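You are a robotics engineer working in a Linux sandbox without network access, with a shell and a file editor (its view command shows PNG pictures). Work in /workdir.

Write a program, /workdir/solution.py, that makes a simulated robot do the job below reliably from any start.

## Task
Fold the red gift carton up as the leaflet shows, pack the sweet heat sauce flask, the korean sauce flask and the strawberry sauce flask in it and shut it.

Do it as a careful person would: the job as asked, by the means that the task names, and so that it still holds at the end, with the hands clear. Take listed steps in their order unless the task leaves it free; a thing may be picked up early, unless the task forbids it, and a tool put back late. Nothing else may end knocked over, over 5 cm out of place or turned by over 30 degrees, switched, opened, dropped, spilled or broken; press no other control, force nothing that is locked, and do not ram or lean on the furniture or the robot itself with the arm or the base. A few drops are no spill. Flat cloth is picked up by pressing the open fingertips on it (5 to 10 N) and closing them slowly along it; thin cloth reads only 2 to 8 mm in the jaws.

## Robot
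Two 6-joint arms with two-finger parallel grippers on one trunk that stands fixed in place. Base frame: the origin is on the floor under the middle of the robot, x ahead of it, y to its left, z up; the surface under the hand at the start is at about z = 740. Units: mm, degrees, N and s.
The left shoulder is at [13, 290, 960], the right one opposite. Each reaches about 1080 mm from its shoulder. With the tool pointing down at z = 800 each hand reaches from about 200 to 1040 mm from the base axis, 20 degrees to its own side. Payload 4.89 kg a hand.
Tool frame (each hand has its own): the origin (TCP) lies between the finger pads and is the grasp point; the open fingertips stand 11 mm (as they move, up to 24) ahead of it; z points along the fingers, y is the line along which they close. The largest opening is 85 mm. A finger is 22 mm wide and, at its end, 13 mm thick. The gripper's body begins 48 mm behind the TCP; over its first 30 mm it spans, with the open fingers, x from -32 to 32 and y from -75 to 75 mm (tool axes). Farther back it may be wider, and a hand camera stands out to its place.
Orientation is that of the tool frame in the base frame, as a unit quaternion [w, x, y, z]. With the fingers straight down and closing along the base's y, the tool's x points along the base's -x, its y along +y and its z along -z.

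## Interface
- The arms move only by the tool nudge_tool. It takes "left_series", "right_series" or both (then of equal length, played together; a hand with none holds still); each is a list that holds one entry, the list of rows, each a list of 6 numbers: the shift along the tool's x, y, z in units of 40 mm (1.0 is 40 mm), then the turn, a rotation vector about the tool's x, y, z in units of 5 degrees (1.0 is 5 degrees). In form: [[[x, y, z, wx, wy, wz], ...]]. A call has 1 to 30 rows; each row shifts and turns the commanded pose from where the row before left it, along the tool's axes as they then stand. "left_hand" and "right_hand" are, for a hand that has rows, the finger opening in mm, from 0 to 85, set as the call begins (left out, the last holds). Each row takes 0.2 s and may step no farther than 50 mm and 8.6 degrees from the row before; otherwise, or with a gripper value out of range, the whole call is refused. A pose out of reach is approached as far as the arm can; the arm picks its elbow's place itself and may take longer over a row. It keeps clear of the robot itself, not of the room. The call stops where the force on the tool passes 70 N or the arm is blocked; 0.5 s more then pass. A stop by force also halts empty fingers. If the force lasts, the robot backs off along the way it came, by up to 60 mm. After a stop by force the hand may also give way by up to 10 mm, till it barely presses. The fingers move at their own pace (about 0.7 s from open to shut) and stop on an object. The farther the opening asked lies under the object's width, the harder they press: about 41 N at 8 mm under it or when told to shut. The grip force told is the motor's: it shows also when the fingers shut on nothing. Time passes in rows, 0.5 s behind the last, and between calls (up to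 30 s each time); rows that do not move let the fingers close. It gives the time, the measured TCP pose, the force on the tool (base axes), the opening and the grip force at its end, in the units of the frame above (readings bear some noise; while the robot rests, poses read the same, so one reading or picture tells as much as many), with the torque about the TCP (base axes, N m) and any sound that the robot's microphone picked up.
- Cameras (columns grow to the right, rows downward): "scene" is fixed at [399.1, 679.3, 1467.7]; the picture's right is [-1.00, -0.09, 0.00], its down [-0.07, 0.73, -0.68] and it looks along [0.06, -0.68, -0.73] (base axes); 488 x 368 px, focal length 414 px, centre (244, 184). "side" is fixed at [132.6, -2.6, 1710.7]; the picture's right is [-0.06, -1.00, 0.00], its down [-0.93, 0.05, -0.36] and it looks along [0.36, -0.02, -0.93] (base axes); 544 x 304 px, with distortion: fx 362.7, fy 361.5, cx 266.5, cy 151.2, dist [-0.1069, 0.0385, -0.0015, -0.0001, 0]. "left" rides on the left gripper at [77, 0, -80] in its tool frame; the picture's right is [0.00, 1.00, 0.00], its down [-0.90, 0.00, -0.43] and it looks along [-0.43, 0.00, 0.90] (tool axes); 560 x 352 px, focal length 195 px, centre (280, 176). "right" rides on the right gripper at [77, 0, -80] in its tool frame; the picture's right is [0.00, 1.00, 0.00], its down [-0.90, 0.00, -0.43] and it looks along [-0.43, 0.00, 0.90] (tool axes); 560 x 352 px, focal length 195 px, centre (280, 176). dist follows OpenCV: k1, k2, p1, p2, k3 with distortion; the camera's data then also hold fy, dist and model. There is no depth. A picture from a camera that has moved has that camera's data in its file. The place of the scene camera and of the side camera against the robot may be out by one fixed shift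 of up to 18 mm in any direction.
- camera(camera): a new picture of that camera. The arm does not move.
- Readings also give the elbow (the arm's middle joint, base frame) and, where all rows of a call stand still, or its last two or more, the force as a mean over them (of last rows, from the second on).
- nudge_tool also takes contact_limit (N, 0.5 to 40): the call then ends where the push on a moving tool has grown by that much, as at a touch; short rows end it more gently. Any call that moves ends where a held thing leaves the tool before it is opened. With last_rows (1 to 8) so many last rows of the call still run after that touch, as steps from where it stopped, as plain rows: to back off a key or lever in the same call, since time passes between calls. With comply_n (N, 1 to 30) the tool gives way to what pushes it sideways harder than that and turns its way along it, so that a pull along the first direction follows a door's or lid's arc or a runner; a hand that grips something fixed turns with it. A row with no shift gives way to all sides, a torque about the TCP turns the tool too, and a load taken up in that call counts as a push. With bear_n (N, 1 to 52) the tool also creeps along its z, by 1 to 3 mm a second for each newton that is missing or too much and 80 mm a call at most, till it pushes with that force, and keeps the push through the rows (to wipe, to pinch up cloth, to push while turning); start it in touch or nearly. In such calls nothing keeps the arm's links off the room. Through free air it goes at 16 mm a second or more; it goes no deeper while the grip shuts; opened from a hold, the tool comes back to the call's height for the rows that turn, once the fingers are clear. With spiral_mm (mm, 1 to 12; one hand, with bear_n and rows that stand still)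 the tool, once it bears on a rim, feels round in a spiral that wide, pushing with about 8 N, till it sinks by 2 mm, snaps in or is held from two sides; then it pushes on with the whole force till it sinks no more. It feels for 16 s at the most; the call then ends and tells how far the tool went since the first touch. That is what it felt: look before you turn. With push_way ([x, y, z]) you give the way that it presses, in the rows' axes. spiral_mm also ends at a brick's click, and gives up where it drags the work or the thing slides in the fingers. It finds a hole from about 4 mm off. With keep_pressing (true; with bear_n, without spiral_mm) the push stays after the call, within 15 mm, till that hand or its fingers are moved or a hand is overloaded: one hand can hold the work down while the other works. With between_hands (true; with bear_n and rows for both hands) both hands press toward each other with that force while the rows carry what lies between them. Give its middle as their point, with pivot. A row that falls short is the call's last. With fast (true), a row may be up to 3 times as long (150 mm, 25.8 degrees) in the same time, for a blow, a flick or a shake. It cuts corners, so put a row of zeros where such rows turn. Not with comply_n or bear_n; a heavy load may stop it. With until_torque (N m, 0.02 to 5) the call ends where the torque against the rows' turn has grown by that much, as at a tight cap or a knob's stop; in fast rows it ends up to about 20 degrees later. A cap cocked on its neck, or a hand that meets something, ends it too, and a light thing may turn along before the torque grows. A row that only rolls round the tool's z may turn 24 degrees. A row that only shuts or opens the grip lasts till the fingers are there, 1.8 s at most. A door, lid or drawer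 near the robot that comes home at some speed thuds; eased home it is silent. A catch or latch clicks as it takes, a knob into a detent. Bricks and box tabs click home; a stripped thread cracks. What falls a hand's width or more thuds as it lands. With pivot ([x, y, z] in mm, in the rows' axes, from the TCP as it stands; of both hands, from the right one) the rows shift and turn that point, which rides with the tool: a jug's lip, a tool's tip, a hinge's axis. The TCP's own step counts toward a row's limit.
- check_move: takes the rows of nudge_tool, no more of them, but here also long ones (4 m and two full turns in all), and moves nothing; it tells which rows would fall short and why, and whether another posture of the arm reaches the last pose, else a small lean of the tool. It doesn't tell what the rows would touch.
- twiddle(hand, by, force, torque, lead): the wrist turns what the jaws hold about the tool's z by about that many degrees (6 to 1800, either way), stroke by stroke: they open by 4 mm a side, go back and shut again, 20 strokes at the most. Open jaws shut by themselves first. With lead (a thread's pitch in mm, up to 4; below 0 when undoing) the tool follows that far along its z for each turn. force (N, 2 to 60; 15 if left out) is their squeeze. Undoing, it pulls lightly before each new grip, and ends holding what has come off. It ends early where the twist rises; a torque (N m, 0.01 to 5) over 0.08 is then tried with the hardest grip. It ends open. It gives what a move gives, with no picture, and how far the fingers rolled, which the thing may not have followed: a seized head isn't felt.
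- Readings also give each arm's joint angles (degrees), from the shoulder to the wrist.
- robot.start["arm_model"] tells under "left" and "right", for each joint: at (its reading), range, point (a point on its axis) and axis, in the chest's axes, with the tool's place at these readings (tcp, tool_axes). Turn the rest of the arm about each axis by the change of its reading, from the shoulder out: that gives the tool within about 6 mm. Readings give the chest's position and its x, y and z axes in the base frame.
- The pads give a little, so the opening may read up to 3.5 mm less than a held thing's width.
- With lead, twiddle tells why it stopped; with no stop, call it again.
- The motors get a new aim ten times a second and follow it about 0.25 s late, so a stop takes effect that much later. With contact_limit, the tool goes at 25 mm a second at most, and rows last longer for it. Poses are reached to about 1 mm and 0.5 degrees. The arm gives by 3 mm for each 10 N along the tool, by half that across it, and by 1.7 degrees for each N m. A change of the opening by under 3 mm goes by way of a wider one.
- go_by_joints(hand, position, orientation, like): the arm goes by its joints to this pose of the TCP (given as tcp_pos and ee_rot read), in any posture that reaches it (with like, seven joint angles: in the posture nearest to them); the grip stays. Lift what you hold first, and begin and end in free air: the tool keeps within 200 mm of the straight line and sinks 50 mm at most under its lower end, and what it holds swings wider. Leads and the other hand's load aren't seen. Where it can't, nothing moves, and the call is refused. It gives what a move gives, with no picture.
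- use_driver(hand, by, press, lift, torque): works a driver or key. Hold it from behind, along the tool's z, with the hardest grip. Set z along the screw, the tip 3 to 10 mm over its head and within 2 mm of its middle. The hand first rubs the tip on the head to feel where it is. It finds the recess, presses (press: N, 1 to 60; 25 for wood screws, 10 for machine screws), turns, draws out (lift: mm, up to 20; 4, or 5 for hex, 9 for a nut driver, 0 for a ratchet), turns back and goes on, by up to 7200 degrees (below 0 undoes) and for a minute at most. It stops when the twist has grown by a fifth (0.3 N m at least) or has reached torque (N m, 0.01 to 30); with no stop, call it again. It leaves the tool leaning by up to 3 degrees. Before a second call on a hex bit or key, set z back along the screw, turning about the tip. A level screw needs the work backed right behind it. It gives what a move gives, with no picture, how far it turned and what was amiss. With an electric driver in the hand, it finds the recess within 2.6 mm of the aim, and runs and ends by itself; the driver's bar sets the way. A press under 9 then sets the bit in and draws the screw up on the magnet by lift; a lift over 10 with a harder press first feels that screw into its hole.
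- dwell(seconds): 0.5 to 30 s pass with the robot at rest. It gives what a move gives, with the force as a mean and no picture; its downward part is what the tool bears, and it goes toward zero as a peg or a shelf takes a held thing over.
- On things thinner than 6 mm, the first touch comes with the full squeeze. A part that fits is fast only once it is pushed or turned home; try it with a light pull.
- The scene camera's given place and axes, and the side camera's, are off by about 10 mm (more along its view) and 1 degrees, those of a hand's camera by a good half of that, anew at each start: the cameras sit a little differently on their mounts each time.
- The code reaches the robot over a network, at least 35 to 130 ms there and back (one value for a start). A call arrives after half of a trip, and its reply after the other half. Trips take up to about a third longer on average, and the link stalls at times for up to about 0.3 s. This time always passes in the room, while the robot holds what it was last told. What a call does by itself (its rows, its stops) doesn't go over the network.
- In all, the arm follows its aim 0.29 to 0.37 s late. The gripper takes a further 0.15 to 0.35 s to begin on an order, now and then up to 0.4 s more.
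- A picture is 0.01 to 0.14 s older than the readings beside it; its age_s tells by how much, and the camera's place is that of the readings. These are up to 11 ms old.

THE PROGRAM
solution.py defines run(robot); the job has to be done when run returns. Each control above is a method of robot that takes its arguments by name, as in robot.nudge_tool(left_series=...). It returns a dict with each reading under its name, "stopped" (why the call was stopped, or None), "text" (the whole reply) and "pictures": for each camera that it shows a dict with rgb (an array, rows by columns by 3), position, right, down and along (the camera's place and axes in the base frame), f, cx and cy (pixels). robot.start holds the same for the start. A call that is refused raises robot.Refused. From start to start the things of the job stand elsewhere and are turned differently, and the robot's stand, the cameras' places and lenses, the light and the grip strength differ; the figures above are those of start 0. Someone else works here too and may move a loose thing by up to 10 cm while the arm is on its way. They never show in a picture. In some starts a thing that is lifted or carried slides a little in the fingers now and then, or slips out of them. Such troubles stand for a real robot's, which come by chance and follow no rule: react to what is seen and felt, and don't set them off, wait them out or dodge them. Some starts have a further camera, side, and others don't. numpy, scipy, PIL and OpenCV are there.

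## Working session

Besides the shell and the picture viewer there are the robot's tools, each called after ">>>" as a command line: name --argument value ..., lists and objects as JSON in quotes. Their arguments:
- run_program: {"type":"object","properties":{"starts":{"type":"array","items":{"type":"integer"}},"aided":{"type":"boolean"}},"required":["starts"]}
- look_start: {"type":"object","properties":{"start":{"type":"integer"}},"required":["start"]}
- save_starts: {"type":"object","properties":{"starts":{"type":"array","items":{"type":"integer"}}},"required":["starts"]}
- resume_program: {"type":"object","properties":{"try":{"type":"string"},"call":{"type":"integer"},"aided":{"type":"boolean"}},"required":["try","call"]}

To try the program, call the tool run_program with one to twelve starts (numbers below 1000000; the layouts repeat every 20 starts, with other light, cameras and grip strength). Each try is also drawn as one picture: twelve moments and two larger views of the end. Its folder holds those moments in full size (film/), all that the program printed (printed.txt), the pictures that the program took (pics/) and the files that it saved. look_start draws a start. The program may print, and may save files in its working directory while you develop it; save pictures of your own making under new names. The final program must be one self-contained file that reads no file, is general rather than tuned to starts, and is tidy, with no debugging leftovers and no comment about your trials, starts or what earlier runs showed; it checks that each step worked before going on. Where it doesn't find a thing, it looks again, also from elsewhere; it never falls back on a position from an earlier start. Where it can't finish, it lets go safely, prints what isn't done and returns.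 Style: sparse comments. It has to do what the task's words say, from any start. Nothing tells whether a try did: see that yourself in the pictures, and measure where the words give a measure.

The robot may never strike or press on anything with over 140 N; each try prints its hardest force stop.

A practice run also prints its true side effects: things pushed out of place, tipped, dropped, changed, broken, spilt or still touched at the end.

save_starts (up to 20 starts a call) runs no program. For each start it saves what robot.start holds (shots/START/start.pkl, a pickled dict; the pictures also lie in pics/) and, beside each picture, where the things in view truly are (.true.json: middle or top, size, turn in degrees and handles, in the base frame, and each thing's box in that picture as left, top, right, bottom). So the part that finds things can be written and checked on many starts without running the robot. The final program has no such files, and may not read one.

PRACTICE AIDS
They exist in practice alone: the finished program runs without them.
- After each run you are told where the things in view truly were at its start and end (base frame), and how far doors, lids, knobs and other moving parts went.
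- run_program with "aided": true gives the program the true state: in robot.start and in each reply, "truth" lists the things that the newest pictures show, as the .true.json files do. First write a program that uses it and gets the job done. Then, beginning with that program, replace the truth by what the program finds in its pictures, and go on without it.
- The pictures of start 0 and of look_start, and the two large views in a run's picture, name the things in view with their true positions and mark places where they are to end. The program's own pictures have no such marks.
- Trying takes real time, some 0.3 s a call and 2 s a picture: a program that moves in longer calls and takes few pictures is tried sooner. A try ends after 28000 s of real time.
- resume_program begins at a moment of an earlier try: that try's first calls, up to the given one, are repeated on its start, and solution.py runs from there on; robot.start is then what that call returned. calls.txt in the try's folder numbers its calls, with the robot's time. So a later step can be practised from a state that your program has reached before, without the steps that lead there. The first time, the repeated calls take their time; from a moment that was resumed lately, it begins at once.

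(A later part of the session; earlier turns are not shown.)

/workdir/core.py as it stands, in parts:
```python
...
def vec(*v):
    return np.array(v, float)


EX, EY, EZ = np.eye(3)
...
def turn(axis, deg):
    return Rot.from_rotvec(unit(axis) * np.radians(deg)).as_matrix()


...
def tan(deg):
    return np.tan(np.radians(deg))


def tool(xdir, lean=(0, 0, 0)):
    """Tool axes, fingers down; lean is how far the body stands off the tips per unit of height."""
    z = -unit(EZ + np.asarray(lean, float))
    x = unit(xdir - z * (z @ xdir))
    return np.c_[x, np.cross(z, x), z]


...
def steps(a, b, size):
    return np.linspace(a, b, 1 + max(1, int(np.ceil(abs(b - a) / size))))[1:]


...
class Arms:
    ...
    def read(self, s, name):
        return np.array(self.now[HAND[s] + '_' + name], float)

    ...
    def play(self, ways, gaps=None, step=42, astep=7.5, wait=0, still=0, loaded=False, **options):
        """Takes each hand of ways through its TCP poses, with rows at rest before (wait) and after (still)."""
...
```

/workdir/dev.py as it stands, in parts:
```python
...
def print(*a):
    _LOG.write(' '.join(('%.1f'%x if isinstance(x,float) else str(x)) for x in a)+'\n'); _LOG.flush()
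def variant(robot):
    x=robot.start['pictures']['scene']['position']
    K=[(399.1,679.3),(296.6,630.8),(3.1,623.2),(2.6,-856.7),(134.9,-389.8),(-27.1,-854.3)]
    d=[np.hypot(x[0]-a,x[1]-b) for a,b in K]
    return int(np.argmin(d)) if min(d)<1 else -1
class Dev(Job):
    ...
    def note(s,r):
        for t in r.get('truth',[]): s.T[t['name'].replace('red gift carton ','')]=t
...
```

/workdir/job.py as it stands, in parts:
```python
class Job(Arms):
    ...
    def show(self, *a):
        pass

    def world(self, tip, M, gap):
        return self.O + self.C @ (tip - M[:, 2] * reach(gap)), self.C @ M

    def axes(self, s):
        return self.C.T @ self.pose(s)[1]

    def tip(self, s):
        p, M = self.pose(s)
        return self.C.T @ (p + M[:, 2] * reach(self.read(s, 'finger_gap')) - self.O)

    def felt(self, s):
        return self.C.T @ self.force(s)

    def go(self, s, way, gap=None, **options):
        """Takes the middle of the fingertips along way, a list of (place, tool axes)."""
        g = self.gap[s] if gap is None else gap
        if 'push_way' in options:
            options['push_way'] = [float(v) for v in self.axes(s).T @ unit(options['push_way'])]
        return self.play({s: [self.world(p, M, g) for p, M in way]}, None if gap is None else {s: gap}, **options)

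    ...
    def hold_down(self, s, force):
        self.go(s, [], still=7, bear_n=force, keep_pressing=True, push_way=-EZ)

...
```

```bash
cd /workdir && ls && cat core.py
```

```text
b.sh
core.py
dev.py
e1.py
e10.py
e11.py
e2.py
e3.py
e4.py
e5.py
e6.py
e7.py
e8.py
e9.py
job.py
last.sh
lib.py
lib0.py
logs.sh
mont.py
ortho.py
pics
runs
shots
solution.py
start0
tr.py
v
import numpy as np
import cv2
from scipy.spatial.transform import Rotation as Rot

TABLE = 740.0
HAND = {-1: 'left', 1: 'right'}
L, R = -1, 1


def vec(*v):
    return np.array(v, float)


EX, EY, EZ = np.eye(3)


def unit(v):
    v = np.asarray(v, float)
    return v / np.linalg.norm(v)


def turn(axis, deg):
    return Rot.from_rotvec(unit(axis) * np.radians(deg)).as_matrix()


def cos(deg):
    return np.cos(np.radians(deg))


def sin(deg):
    return np.sin(np.radians(deg))


def tan(deg):
    return np.tan(np.radians(deg))


def tool(xdir, lean=(0, 0, 0)):
    """Tool axes, fingers down; lean is how far the body stands off the tips per unit of height."""
    z = -unit(EZ + np.asarray(lean, float))
    x = unit(xdir - z * (z @ xdir))
    return np.c_[x, np.cross(z, x), z]


def reach(gap):
    """How far the fingertips stand ahead of the TCP."""
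    return np.sqrt(57.5 ** 2 - (gap / 2 - 5.7) ** 2) - 33.1


def steps(a, b, size):
    return np.linspace(a, b, 1 + max(1, int(np.ceil(abs(b - a) / size))))[1:]


class Failed(Exception):
    pass


class Arms:
    def __init__(self, robot):
        self.robot = robot
        self.now = dict(robot.start)
        self.gap = {s: 85.0 for s in HAND}

    def read(self, s, name):
        return np.array(self.now[HAND[s] + '_' + name], float)

    def pose(self, s):
        w, x, y, z = self.read(s, 'ee_rot')
        return self.read(s, 'tcp_pos'), Rot.from_quat([x, y, z, w]).as_matrix()

    def force(self, s):
        return self.read(s, 'mean force' if HAND[s] + '_mean force' in self.now else 'force')

    def take(self, reply):
        self.now = {k: v for k, v in self.now.items() if 'mean force' not in k}
        self.now.update(reply)
        return reply

    def aim(self, s):
        """The pose that the arm is told to hold: the measured one, less what it gives under load."""
        p, M = self.pose(s)
        return p - M @ (M.T @ self.force(s) * vec(.15, .15, .3)), M

    @staticmethod
    def split(p0, M0, way, step, astep):
        out = []
        for p1, M1 in way:
            w = Rot.from_matrix(M0.T @ M1).as_rotvec()
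            n = int(max(1, np.ceil(np.linalg.norm(p1 - p0) / step), np.ceil(np.degrees(np.linalg.norm(w)) / astep)))
            out += [(p0 + (p1 - p0) * i / n, M0 @ Rot.from_rotvec(w * i / n).as_matrix()) for i in range(1, n + 1)]
            p0, M0 = p1, M1
        return out

    @staticmethod
    def rows(p0, M0, poses):
        out = []
        for p, M in poses:
            w = np.degrees(Rot.from_matrix(M0.T @ M).as_rotvec())
            out.append([float(v) for v in np.r_[M0.T @ (p - p0) / 40, w / 5]])
            p0, M0 = p, M
        return out

    def play(self, ways, gaps=None, step=42, astep=7.5, wait=0, still=0, loaded=False, **options):
        """Takes each hand of ways through its TCP poses, with rows at rest before (wait) and after (still)."""
        loaded = loaded or 'bear_n' in options
        at = {s: self.pose(s) if loaded else self.aim(s) for s in ways}
        poses = {s: [at[s]] * wait + self.split(*at[s], ways[s] or [at[s]], step, astep) for s in ways}
        n = max(map(len, poses.values())) + still
        self.gap.update(gaps or {})
        size = int(np.ceil(n / np.ceil(n / 30)))
        for i in range(0, n, size):
            args = dict(options)
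            for s in ways:
                part = (poses[s] + poses[s][-1:] * n)[i:min(n, i + size)]
                args[HAND[s] + '_series'] = [self.rows(*(at[s] if loaded else self.aim(s)), part)]
                at[s] = part[-1]
                if i == 0 and s in (gaps or {}):
                    args[HAND[s] + '_hand'] = float(gaps[s])
            reply = self.take(self.robot.nudge_tool(**args))
            if 'out of reach' in reply['text']:
                raise Failed('a hand cannot reach its place')
            if reply['stopped']:
                break
        return reply
```

```bash
cd /workdir && cat job.py dev.py e11.py b.sh logs.sh ortho.py mont.py
```

```text
class Job(Arms):
    """Works in the carton's frame: origin under the middle of the floor, x to the right, y toward the lid."""
    O, C = np.zeros(3), np.eye(3)

    def show(self, *a):
        pass

    def world(self, tip, M, gap):
        return self.O + self.C @ (tip - M[:, 2] * reach(gap)), self.C @ M

    def axes(self, s):
        return self.C.T @ self.pose(s)[1]

    def tip(self, s):
        p, M = self.pose(s)
        return self.C.T @ (p + M[:, 2] * reach(self.read(s, 'finger_gap')) - self.O)

    def felt(self, s):
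        return self.C.T @ self.force(s)

    def go(self, s, way, gap=None, **options):
        """Takes the middle of the fingertips along way, a list of (place, tool axes)."""
        g = self.gap[s] if gap is None else gap
        if 'push_way' in options:
            options['push_way'] = [float(v) for v in self.axes(s).T @ unit(options['push_way'])]
        return self.play({s: [self.world(p, M, g) for p, M in way]}, None if gap is None else {s: gap}, **options)

    def shift(self, s, d, **options):
        return self.go(s, [(self.tip(s) + d, self.axes(s))], **options)

    def hold_down(self, s, force):
        self.go(s, [], still=7, bear_n=force, keep_pressing=True, push_way=-EZ)

    @staticmethod
    def against(point, normal, M, ys=(-12, 12)):
        """The tips' middle when their nearest corner touches the face of that normal at point."""
        corners = np.array([M @ vec(x, y, 0) for x in (-11, 11) for y in ys])
        depth = corners @ normal
        w = np.exp((depth.min() - depth) / 1.5)
        p = point - w @ corners / w.sum()
        return p + normal * ((point - p) @ normal - depth.min())

    def lift_edge(self, s, hinge, out, length, xdir, push, easy):
        """Presses the side of the shut fingers on a flat panel's edge and raises it by friction, to 32 degrees."""
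        M = tool(xdir, -out * tan(2))
        start = hinge * vec(1, 1, 0) + out * (length + 11 + 6)
        for _ in range(4):
            self.go(s, [(start + EZ * 4, M)])
            self.go(s, [(start - EZ * 6, M)], contact_limit=3, step=1.5)
            for _ in range(4):
                self.go(s, [], still=4, bear_n=push, push_way=-out)
                if self.felt(s) @ out > 2:
                    break
            p0, M0 = self.tip(s), self.axes(s)
            edge = lambda h: p0 + EZ * h - out * (length - np.sqrt(length ** 2 - h ** 2))
            rise = [0.8, 1.6, 2.4, 3.2, 4, 5, 6.5, 8, 10] + [h for h in (13, 17, 21) if h < length / 8]
            self.go(s, [(edge(h), M0) for h in rise], wait=3, still=2, bear_n=push, push_way=-out)
            self.show('rise', s)
            if self.felt(s) @ out > 0.4 * push:
                off = self.tip(s) - edge(rise[-1])
                t0 = np.degrees(np.arcsin(rise[-1] / length))
                self.go(s, [(edge(length * sin(t)) + off, M0) for t in steps(t0, 32, 2.2)], wait=2, still=2,
                        bear_n=easy, push_way=-out)
                self.show('32', s)
                if self.felt(s) @ out > 0.4 * easy:
                    return
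            self.go(s, [(self.tip(s) + EZ * 10, M), (start + out * 5 + EZ * (self.tip(s)[2] + 10), M), (start + EZ * 15, M)])
        raise Failed('an edge does not come up')

_LOG=open('log.txt','w')
np.set_printoptions(precision=1,suppress=True,linewidth=200)
def print(*a):
    _LOG.write(' '.join(('%.1f'%x if isinstance(x,float) else str(x)) for x in a)+'\n'); _LOG.flush()
def variant(robot):
    x=robot.start['pictures']['scene']['position']
    K=[(399.1,679.3),(296.6,630.8),(3.1,623.2),(2.6,-856.7),(134.9,-389.8),(-27.1,-854.3)]
    d=[np.hypot(x[0]-a,x[1]-b) for a,b in K]
    return int(np.argmin(d)) if min(d)<1 else -1
class Dev(Job):
    def __init__(s,robot):
        super().__init__(robot); s.T={}; s.note(robot.start)
        if robot.start.get('time',1)>0:
            s.take(robot.dwell(seconds=0.5))
            for h in HAND: s.gap[h]=float(s.read(h,'finger_gap'))
        s.look('start')
    def note(s,r):
        for t in r.get('truth',[]): s.T[t['name'].replace('red gift carton ','')]=t
    def take(s,r):
        super().take(r)
        t=r.get('text','')
        if r.get('stopped') and 'changed by as much' not in r['stopped']: print('   STOP',r['stopped'][:200])
        for l in t.split('\n'):
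            if any(w in l for w in('short','sound','click','heard','thud')): print('   TXT',l[:200])
        return r
    def look(s,tag='',cams=('scene',),keep=False):
        seen={}
        for c in cams:
            r=s.robot.camera(camera=c); s.note(r)
            for t in r.get('truth',[]):
                if 'now' in t: seen[t['name'].replace('red gift carton ','')]=t['now']
        c=s.T['red gift carton']
        print('ANG',tag,s.now['time'],c['centre'],c['yaw'],c['tilt'],' '.join('%s=%d'%(''.join(w[0] for w in k.split()),v) for k,v in sorted(seen.items()) if abs(v)>1.5))
        if not keep: s.O,s.C=vec(c['centre'][0],c['centre'][1],TABLE),turn(EZ,c['yaw'])
    def show(s,tag,h):
        print(tag,HAND[h][0],'tip',s.tip(h),'F',s.C.T@s.force(h),'gap',float(s.read(h,'finger_gap')),s.now['time'])

def run(robot):
    v=variant(robot); b=Dev(robot)
    Mr=tool(EX,EX*tan(30)); p=vec(141,0,0)
    out,r=EY,194
    hinge=vec(-66.5,51.5,0)
    b.play({R:[b.world(p+EZ*150,Mr,70),b.world(p+EZ*16,Mr,70)],L:[b.world(hinge+out*r+EZ*120,tool(-EX),0)]},{R:70,L:0})
    b.go(R,[(p+EZ*11,Mr)]); b.hold_down(R,45); b.show('hold',R)
    def look(tag):
        b.note(robot.camera(camera='left')); T=b.T
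        a=[T[k]['now'] for k in('back wall','lid','tuck flap')]
        print(tag,b.tip(L),b.felt(L),a,T['red gift carton']['yaw'],T['red gift carton']['centre'])
    way=EX
    for n,adv in enumerate((0,0,2,4,2,4)):
        M=tool(-EX,way*tan(2)); push=5
        start=hinge+out*r-way*(11+7)
        b.go(L,[(start+EZ*20,M)])
        b.go(L,[(start+EZ*4,M)])
        b.go(L,[(start-EZ*6,M)],contact_limit=3,step=1.5)
        for _ in range(5):
            b.go(L,[],still=4,bear_n=push,push_way=way)
            if -b.felt(L)@way>2: break
        p0,M=b.tip(L),b.axes(L); look('-- %d'%adv)
        k=dict(push_way=way,bear_n=push)
        if n==0:
            b.go(L,[(p0+EZ*.8,M)],still=3,**k); look('up')
            for i in range(3):
                b.shift(L,out*4,step=1,**k); look('slide')
            b.shift(L,-way*10+EZ*10); continue
        E=lambda t:p0+r*(EZ*sin(t)+out*(cos(t)-1))+way*adv*np.interp(t,(0,10,80),(0,.5,1.5))
        T=[np.degrees(h/r) for h in(0.8,1.6,2.5,3.5,5,7,10,14,19,25,31,37)]
        b.go(L,[(E(t),M) for t in T],wait=3,still=1,**k); look('11')
        if n<5:
            b.shift(L,-way*10); b.look('',('left',))
    off=b.tip(L)-E(T[-1]); t0=T[-1]
    for t1 in(30,55,80,45):
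        b.go(L,[(E(t)+off,M) for t in steps(t0,t1,4)],still=1,**k); look(str(t1)); t0=t1; off=b.tip(L)-E(t1)
    b.shift(L,-way*15); look('free')
#!/bin/bash
cat "$@" > /workdir/solution.py
#!/bin/bash
for d in $(ls -d /workdir/runs/* | sort | tail -${1:-1}); do echo "== $d"; cut -c1-${2:-220} $d/log.txt | sed 's/stopped in row \([0-9]*\) (\([a-z]*\) hand): the force on the tool changed by as much.*/touch row \1 \2/'; done
import json,cv2,numpy as np,glob,sys
from scipy.optimize import least_squares
def load(f):
    c=json.load(open(f.replace('.png','.json'))); c={k:np.array(v) if isinstance(v,list) else v for k,v in c.items()}
    c['rgb']=cv2.imread(f)[:,:,::-1].copy(); return c
def proj(c,P):
    d=P-c['position']; z=d@c['along']
    x=d@c['right']/z; y=d@c['down']/z
    if 'dist' in c:
        k1,k2,p1,p2,k3=c['dist']; r=x*x+y*y; s=1+k1*r+k2*r*r+k3*r**3
        x,y=x*s+2*p1*x*y+p2*(r+2*x*x),y*s+p1*(r+2*y*y)+2*p2*x*y
    return np.stack([c['cx']+c['f']*x,c['cy']+c.get('fy',c['f'])*y],-1)
def ortho(c,O,yaw,x0,x1,y0,y1,s=4,z=743):
    X,Y=np.meshgrid(np.arange(x0,x1,1/s),np.arange(y1,y0,-1/s)); a=np.radians(yaw)
    P=np.stack([O[0]+X*np.cos(a)-Y*np.sin(a),O[1]+X*np.sin(a)+Y*np.cos(a),X*0+z],-1)
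    uv=(proj(c,P)-0.5).astype(np.float32)
    im=cv2.remap(c['rgb'][:,:,::-1],uv[...,0],uv[...,1],cv2.INTER_CUBIC)
    return np.clip(im*1.5,0,255).astype(np.uint8)
def grid(im,x0,x1,y0,y1,s):
    for x in range(int(np.ceil(x0/10))*10,x1,10):
        for y in range(int(np.ceil(y0/10))*10,y1,10):
            cv2.circle(im,(int((x-x0)*s),int((y1-y)*s)),2 if x%50==0 and y%50==0 else 1,(255,255,0),-1)
        if x%20==0: cv2.putText(im,str(x),(int((x-x0)*s)-10,12),0,.4,(255,255,255))
    for y in range(int(np.ceil(y0/20))*20,y1,20): cv2.putText(im,str(y),(0,int((y1-y)*s)+4),0,.4,(255,255,255))
    return im
if __name__=='__main__':
    from mont import mont
    R='runs/002_start0/pics/'
    o=[]
    for f,box in(('035',(-245,-55,-130,70)),('033',(55,245,-100,100)),('040',(-140,50,-20,180)),('042',(-145,45,100,300))):
        o.append(grid(ortho(load(R+f+'_left.png'),(472.2,132.4),-77,*box,s=4.8),*box,4.8))
    mont(o,'v/a.png',2,1)
import sys, cv2, numpy as np
def mont(files, out, cols=2, scale=1.0, labels=None):
    ims=[cv2.imread(f) if isinstance(f,str) else f for f in files]
    ims=[cv2.resize(i,None,fx=scale,fy=scale,interpolation=cv2.INTER_CUBIC) for i in ims]
    h=max(i.shape[0] for i in ims); w=max(i.shape[1] for i in ims)
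    rows=(len(ims)+cols-1)//cols
    M=np.zeros((rows*h,cols*w,3),np.uint8)
    for k,i in enumerate(ims):
        r,c=divmod(k,cols); M[r*h:r*h+i.shape[0],c*w:c*w+i.shape[1]]=i
        if labels: cv2.putText(M,str(labels[k]),(c*w+4,r*h+16),cv2.FONT_HERSHEY_SIMPLEX,0.5,(0,255,255),1)
    cv2.imwrite(out,M)
if __name__=='__main__':
    out=sys.argv[1]; cols=int(sys.argv[2]); sc=float(sys.argv[3]); fs=sys.argv[4:]
    mont(fs,out,cols,sc,[f[-28:] for f in fs])
```

View /workdir/start0/pics/000_scene.png

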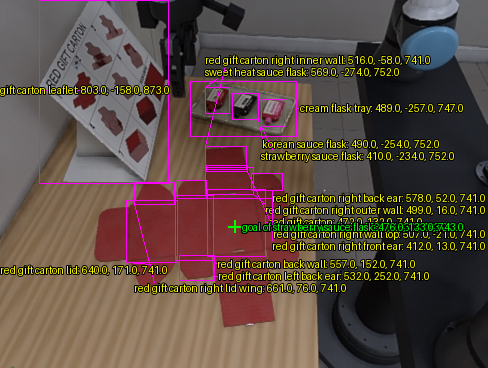

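View /workdir/start0/pics/000_side.png

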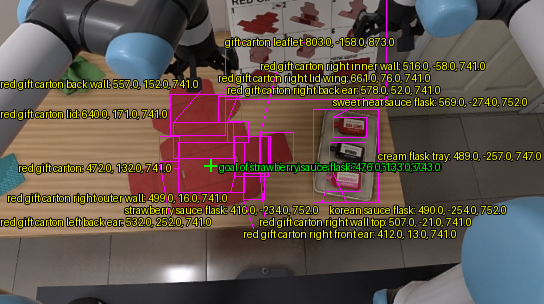

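```bash
cd /workdir && ls v runs runs/001* runs/001*/pics | head -150; cat shots/0/pics/000_scene.true.json | head -c 3500
```

```text
runs:
002_start0
003_start0
004_start0
006_start0
006_start100
006_start20
006_start40
006_start60
006_start80
007_start0
008_start0
009_start0
010_start0
011_start0
011_start13
011_start20
011_start40
012_start0
012_start13
012_start40
013_start0
013_start20
014_start0
014_start13
014_start20
015_start0
015_start13
016_start0
017_start0

v:
a.png
b.png
{"time_s": 0.0, "things": [{"name": "red gift carton", "centre": [472.0, 132.0, 741.0], "size": [166.0, 103.0, 3.0], "yaw": -77.0, "tilt": 0, "foot_top_z": [740.0, 743.0], "box": [207, 189, 265, 256]}, {"name": "sweet heat sauce flask", "centre": [569.0, -274.0, 752.0], "size": [98.0, 50.0, 17.0], "yaw": 79.0, "tilt": 0, "foot_top_z": [744.0, 761.0], "box": [205, 87, 229, 113]}, {"name": "red gift carton inside", "top": [476.0, 133.0, 743.0], "size": [122.0, 76.0], "yaw": -77.0}, {"name": "korean sauce flask", "centre": [490.0, -254.0, 752.0], "size": [98.0, 50.0, 17.0], "yaw": 72.0, "tilt": 0, "foot_top_z": [744.0, 761.0], "box": [232, 93, 258, 119]}, {"name": "strawberry sauce flask", "centre": [410.0, -234.0, 752.0], "size": [98.0, 50.0, 17.0], "yaw": 78.0, "tilt": 0, "foot_top_z": [744.0, 761.0], "box": [261, 99, 285, 126]}, {"name": "gift carton leaflet", "centre": [803.0, -158.0, 873.0], "size": [420.0, 193.0, 265.0], "yaw": -85.0, "tilt": 0, "foot_top_z": [740.0, 1005.0], "box": [39, 0, 168, 183]}, {"name": "red gift carton right back ear", "centre": [578.0, 52.0, 741.0], "handles": [[578.0, 35.0, 741.0]], "moves": "turns", "axis": [-0.97, -0.23, 0.0], "pivot": [575.0, 74.0, 741.0], "now": 0.0, "shut_open": [90.0, 0.0], "box": [177, 180, 206, 198]}, {"name": "red gift carton back wall",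 "centre": [557.0, 152.0, 741.0], "moves": "turns", "axis": [0.23, -0.97, 0.0], "pivot": [522.0, 144.0, 741.0], "now": -0.0, "shut_open": [90.0, 0.0], "box": [175, 195, 213, 260]}, {"name": "red gift carton right outer wall", "centre": [499.0, 16.0, 741.0], "moves": "turns", "axis": [-0.97, -0.23, 0.0], "pivot": [490.0, 51.0, 741.0], "now": 0.0, "shut_open": [90.0, 0.0], "box": [205, 167, 253, 194]}, {"name": "red gift carton right lid wing", "centre": [661.0, 76.0, 741.0], "handles": [[676.0, 50.0, 741.0]], "moves": "turns", "axis": [-0.97, -0.23, 0.0], "pivot": [654.0, 101.0, 741.0], "now": 0.0, "shut_open": [90.0, 0.0], "box": [134, 182, 174, 204]}, {"name": "red gift carton lid", "centre": [640.0, 171.0, 741.0], "moves": "turns", "axis": [0.23, -0.97, 0.0], "pivot": [591.0, 160.0, 741.0], "now": -0.0, "shut_open": [90.0, 0.0], "box": [126, 200, 177, 262]}, {"name": "cream flask tray", "centre": [489.0, -257.0, 747.0], "size": [160.0, 260.0, 14.0], "yaw": 76.0, "tilt": 0, "foot_top_z": [740.0, 754.0], "box": [190, 81, 296, 136]}, {"name": "red gift carton right wall top", "centre": [507.0, -21.0, 741.0], "moves": "turns", "axis": [-0.97, -0.23, 0.0], "pivot": [507.0, -18.0, 741.0], "now": -0.0, "shut_open": [90.0, 0.0], "box": [206, 165, 247, 171]}, {"name": "red gift carton left back ear", "centre": [532.0, 252.0, 741.0], "handles": [[524.0, 267.0, 741.0]], "moves": "turns", "axis": [0.97, 0.23, 0.0], "pivot": [539.0, 230.0, 741.0], "now": 0.0, "shut_open": [90.0, 0.0], "box": [179, 255, 214, 280]}, {"name": "red gift carton right inner wall", "centre": [516.0, -58.0, 741.0], "handles": [[522.0, -85.0, 741.0]], "moves": "turns", "axis": [-0.97, -0.23, 0.0], "pivot": [508.0, -25.0, 741.0], "now": -0.0, "shut_open": [90.0, 0.0], "box": [205, 146, 246, 169]}, {"name": "red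 gift carton right front ear", "centre": [412.0, 13.0, 741.0], "handles": [[419.0, -2.0, 741.0]], "moves": "turns", "axis": [-0.97, -0.23, 0.0], "pivot": [404.0, 35.0, 741.0], "now": -0.0, "shut_open": [90.0, 0.0], "box": [251, 173, 282, 190]}]}ls: cannot access 'runs/001*': No such file or directory
ls: cannot access 'runs/001*/pics': No such file or directory
```

```bash
cd /workdir && ls runs/002_start0/pics | head -100 | tr '\n' ' '; python3 mont.py v/a.png 2 1.6 runs/002_start0/pics/0{26,28,31,33}_left.png
```

```text
000_left.json 000_left.png 000_right.json 000_right.png 000_scene.json 000_scene.png 000_side.json 000_side.png 003_right.json 003_right.png 006_right.json 006_right.png 008_right.json 008_right.png 010_right.json 010_right.png 013_right.json 013_right.png 015_right.json 015_right.png 017_right.json 017_right.png 020_right.json 020_right.png 022_right.json 022_right.png 026_left.json 026_left.png 028_left.json 028_left.png 030_left.json 030_left.png 033_left.json 033_left.png 035_left.json 035_left.png 038_left.json 038_left.png 040_left.json 040_left.png 042_left.json 042_left.png [ WARN:0@0.042] global loadsave.cpp:275 findDecoder imread_('runs/002_start0/pics/031_left.png'): can't open/read file: check file path/integrity
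Traceback (most recent call last):
  File "/workdir/mont.py", line 14, in <module>
    mont(fs,out,cols,sc,[f[-28:] for f in fs])
    ~~~~^^^^^^^^^^^^^^^^^^^^^^^^^^^^^^^^^^^^^^
  File "/workdir/mont.py", line 4, in mont
    ims=[cv2.resize(i,None,fx=scale,fy=scale,interpolation=cv2.INTER_CUBIC) for i in ims]
         ~~~~~~~~~~^^^^^^^^^^^^^^^^^^^^^^^^^^^^^^^^^^^^^^^^^^^^^^^^^^^^^^^^
cv2.error: OpenCV(4.12.0) /io/opencv/modules/imgproc/src/resize.cpp:4208: error: (-215:Assertion failed) !ssize.empty() in function 'resize'
```

View /workdir/v/a.png

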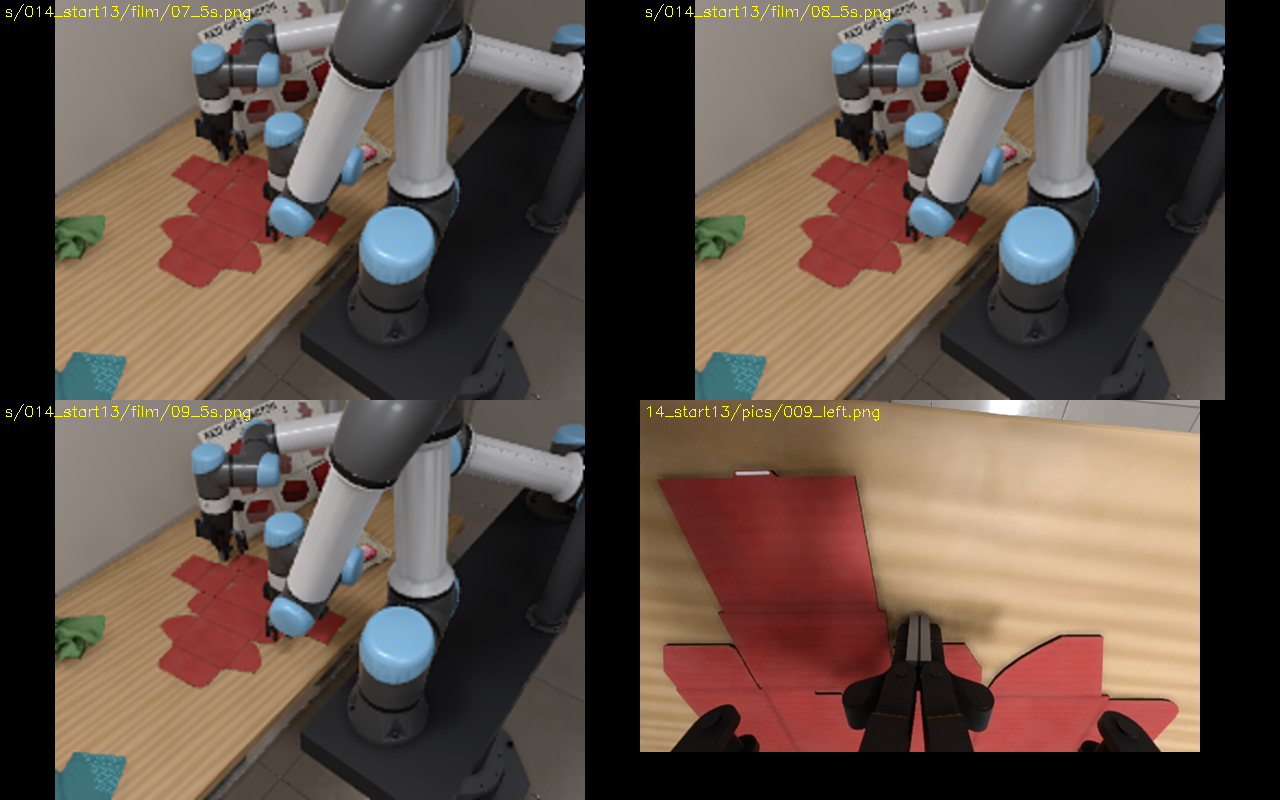

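```bash
cd /workdir && python3 mont.py v/a.png 2 1.6 runs/002_start0/pics/0{08,13,17,22}_right.png
```

```text
(no output)
```

View /workdir/v/a.png

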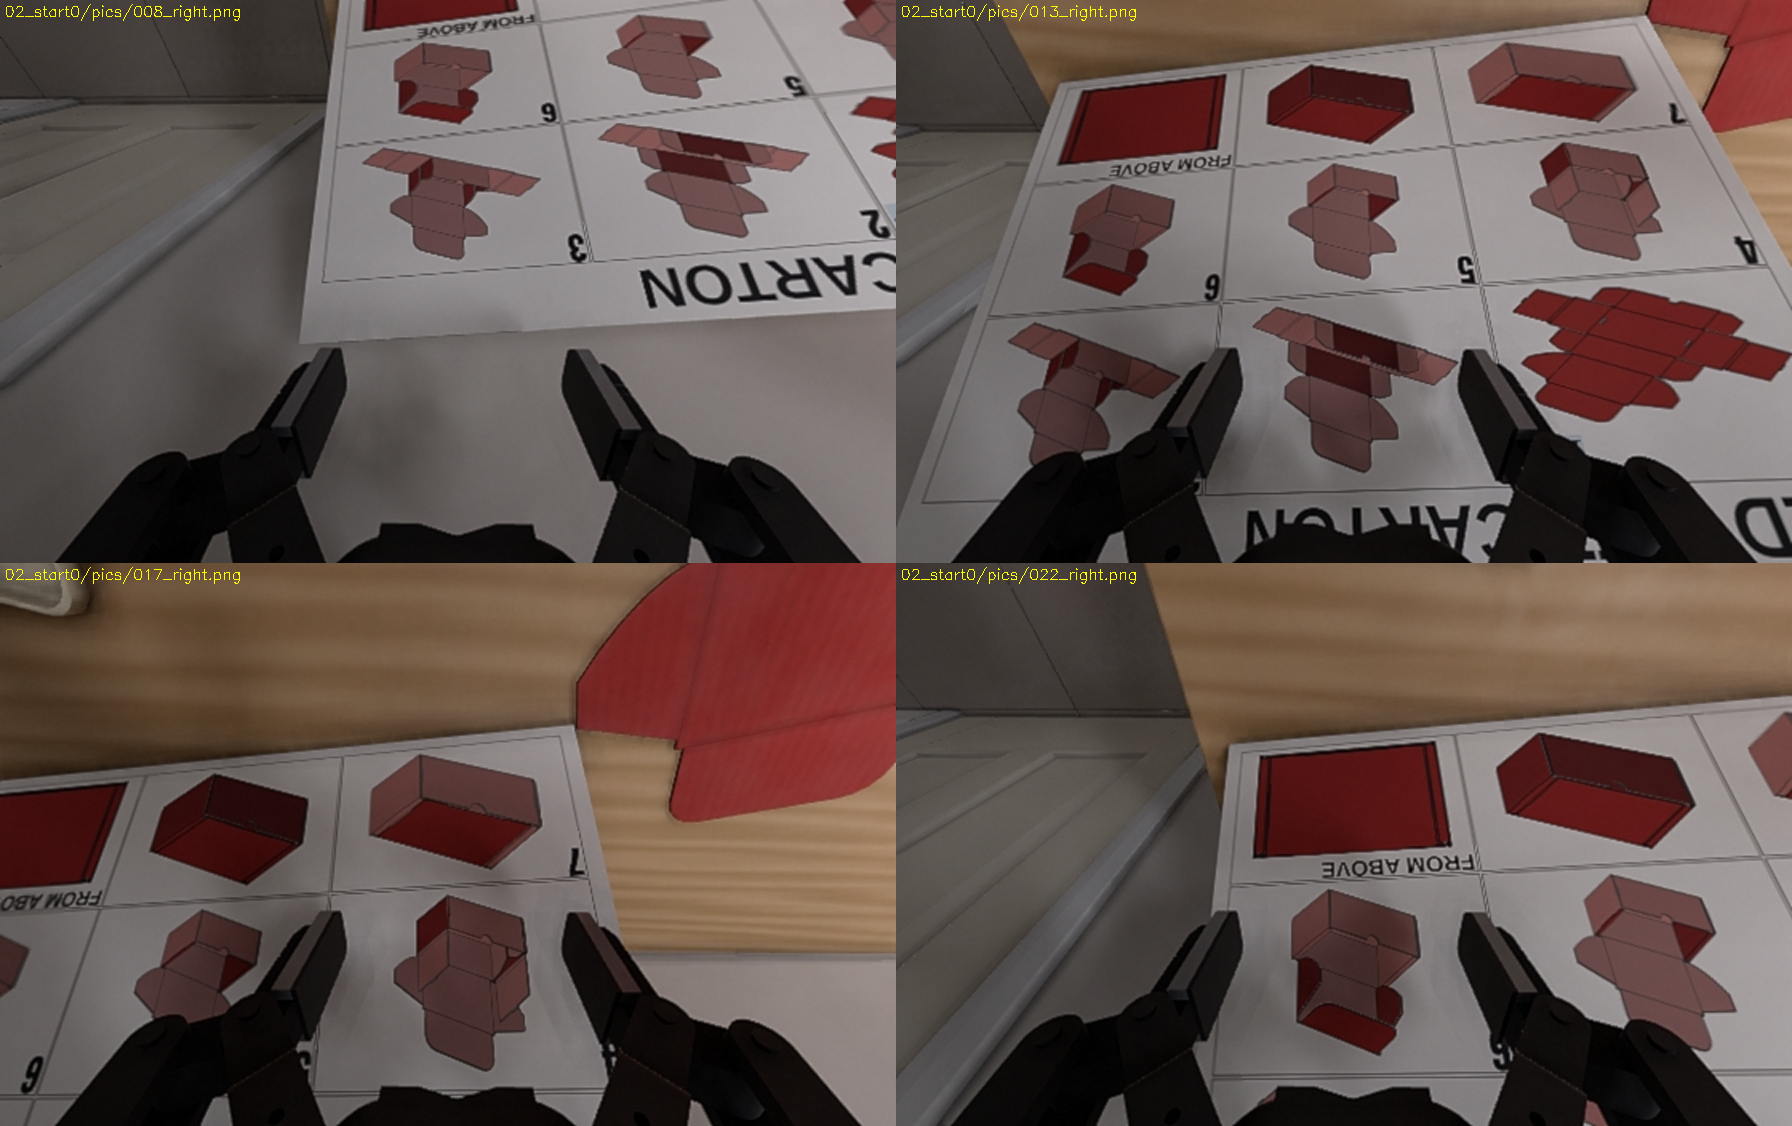

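```bash
cd /workdir && python3 ortho.py && python3 -c "
import cv2
a=cv2.imread('v/a.png');print(a.shape);cv2.imwrite('v/a.png',cv2.resize(a,None,fx=.75,fy=.75,interpolation=cv2.INTER_AREA))"
```

```text
(1920, 1824, 3)
```

View /workdir/v/a.png

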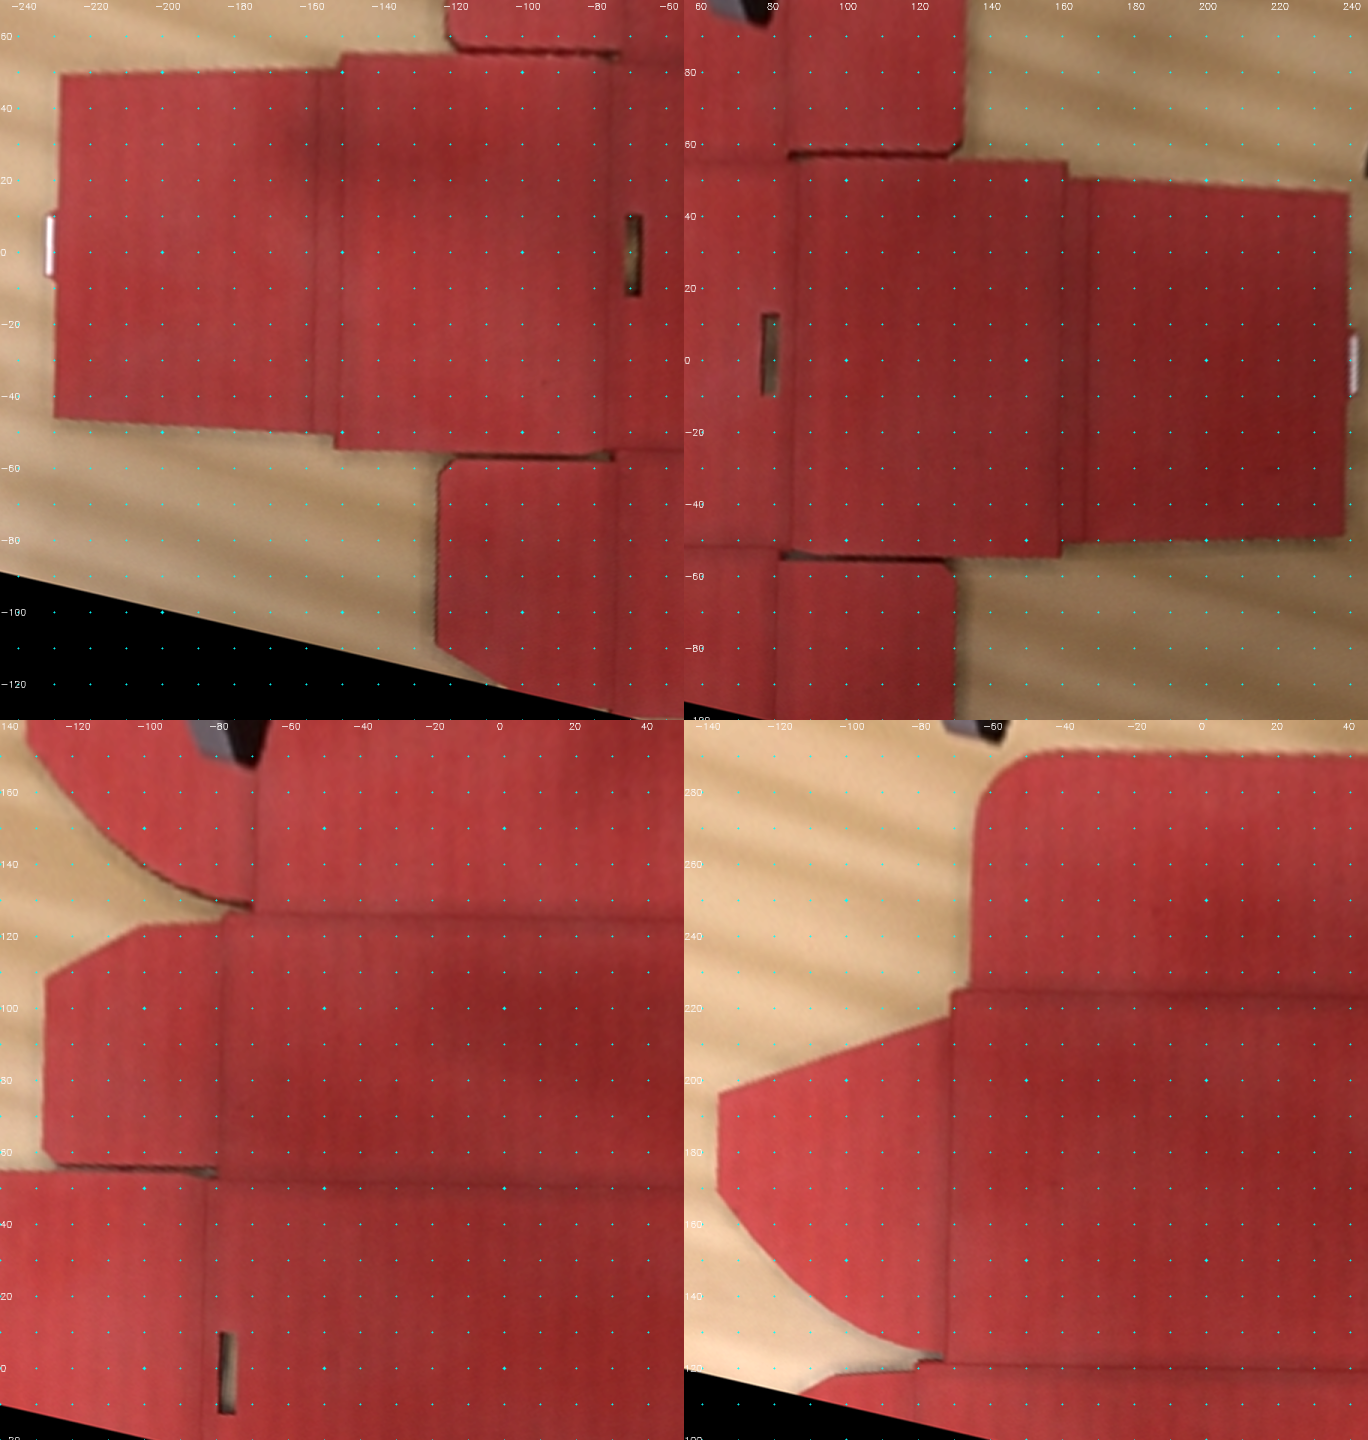

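```bash
cd /workdir && cat > e12.py <<'EOF'

def run(robot):
    v=variant(robot); b=Dev(robot)
    Mr=tool(EX,EX*tan(20)); p=vec(45,5,0)
    xd=turn(EZ,-8.5)@(-EX)
    M=tool(xd); c=vec(-98.2,173.5,0)+xd*11
    hinge=vec(0,51.5,1.5)
    b.play({R:[b.world(p+EZ*150,Mr,60),b.world(p+EZ*16,Mr,60)],L:[b.world(c+EZ*120,M,78)]},{R:60,L:78})
    b.go(R,[(p+EZ*9,Mr)]); b.hold_down(R,40); b.show('hold',R)
    def look(tag):
        b.note(robot.camera(camera='left')); T=b.T
        a=[T[k]['now'] for k in('back wall','lid','left lid wing') if k in T]
        print(tag,b.tip(L),b.felt(L),float(b.read(L,'finger_gap')),float(b.read(L,'grip_force')),a,T['red gift carton']['yaw'],T['red gift carton']['centre'],T['red gift carton']['tilt'])
    for n,g in enumerate((66,64,60,64)):
        b.go(L,[(c+EZ*15,M)],gap=78)
        b.go(L,[(c+EZ*4,M)]); look('-- %d'%g)
        b.go(L,[(c-EZ*6,M)],contact_limit=2,step=1.5); b.show('touch',L)
        b.play({L:[]},{L:g},still=3); look('shut')
        b.gap[L]=float(b.read(L,'finger_gap'))
        p0,M0=b.tip(L),b.axes(L)
        A=lambda t:(hinge+turn(EX,t)@(p0-hinge),turn(EX,t)@M0)
        b.go(L,[A(t) for t in (1,2,3,4,6,8)],still=1); look('8')
        if n<3:
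            b.go(L,[A(t) for t in (5,2.5)]); b.play({L:[]},{L:78},still=2); b.look('',('left',))
    t0=8
    for t1 in (20,35,50,65,80,55,40):
        b.go(L,[A(t) for t in steps(t0,t1,4)],still=1); look(str(t1)); t0=t1
    b.play({L:[]},{L:85},still=2); look('free')
EOF
./b.sh core.py job.py dev.py e12.py
```

```text
(no output)
```

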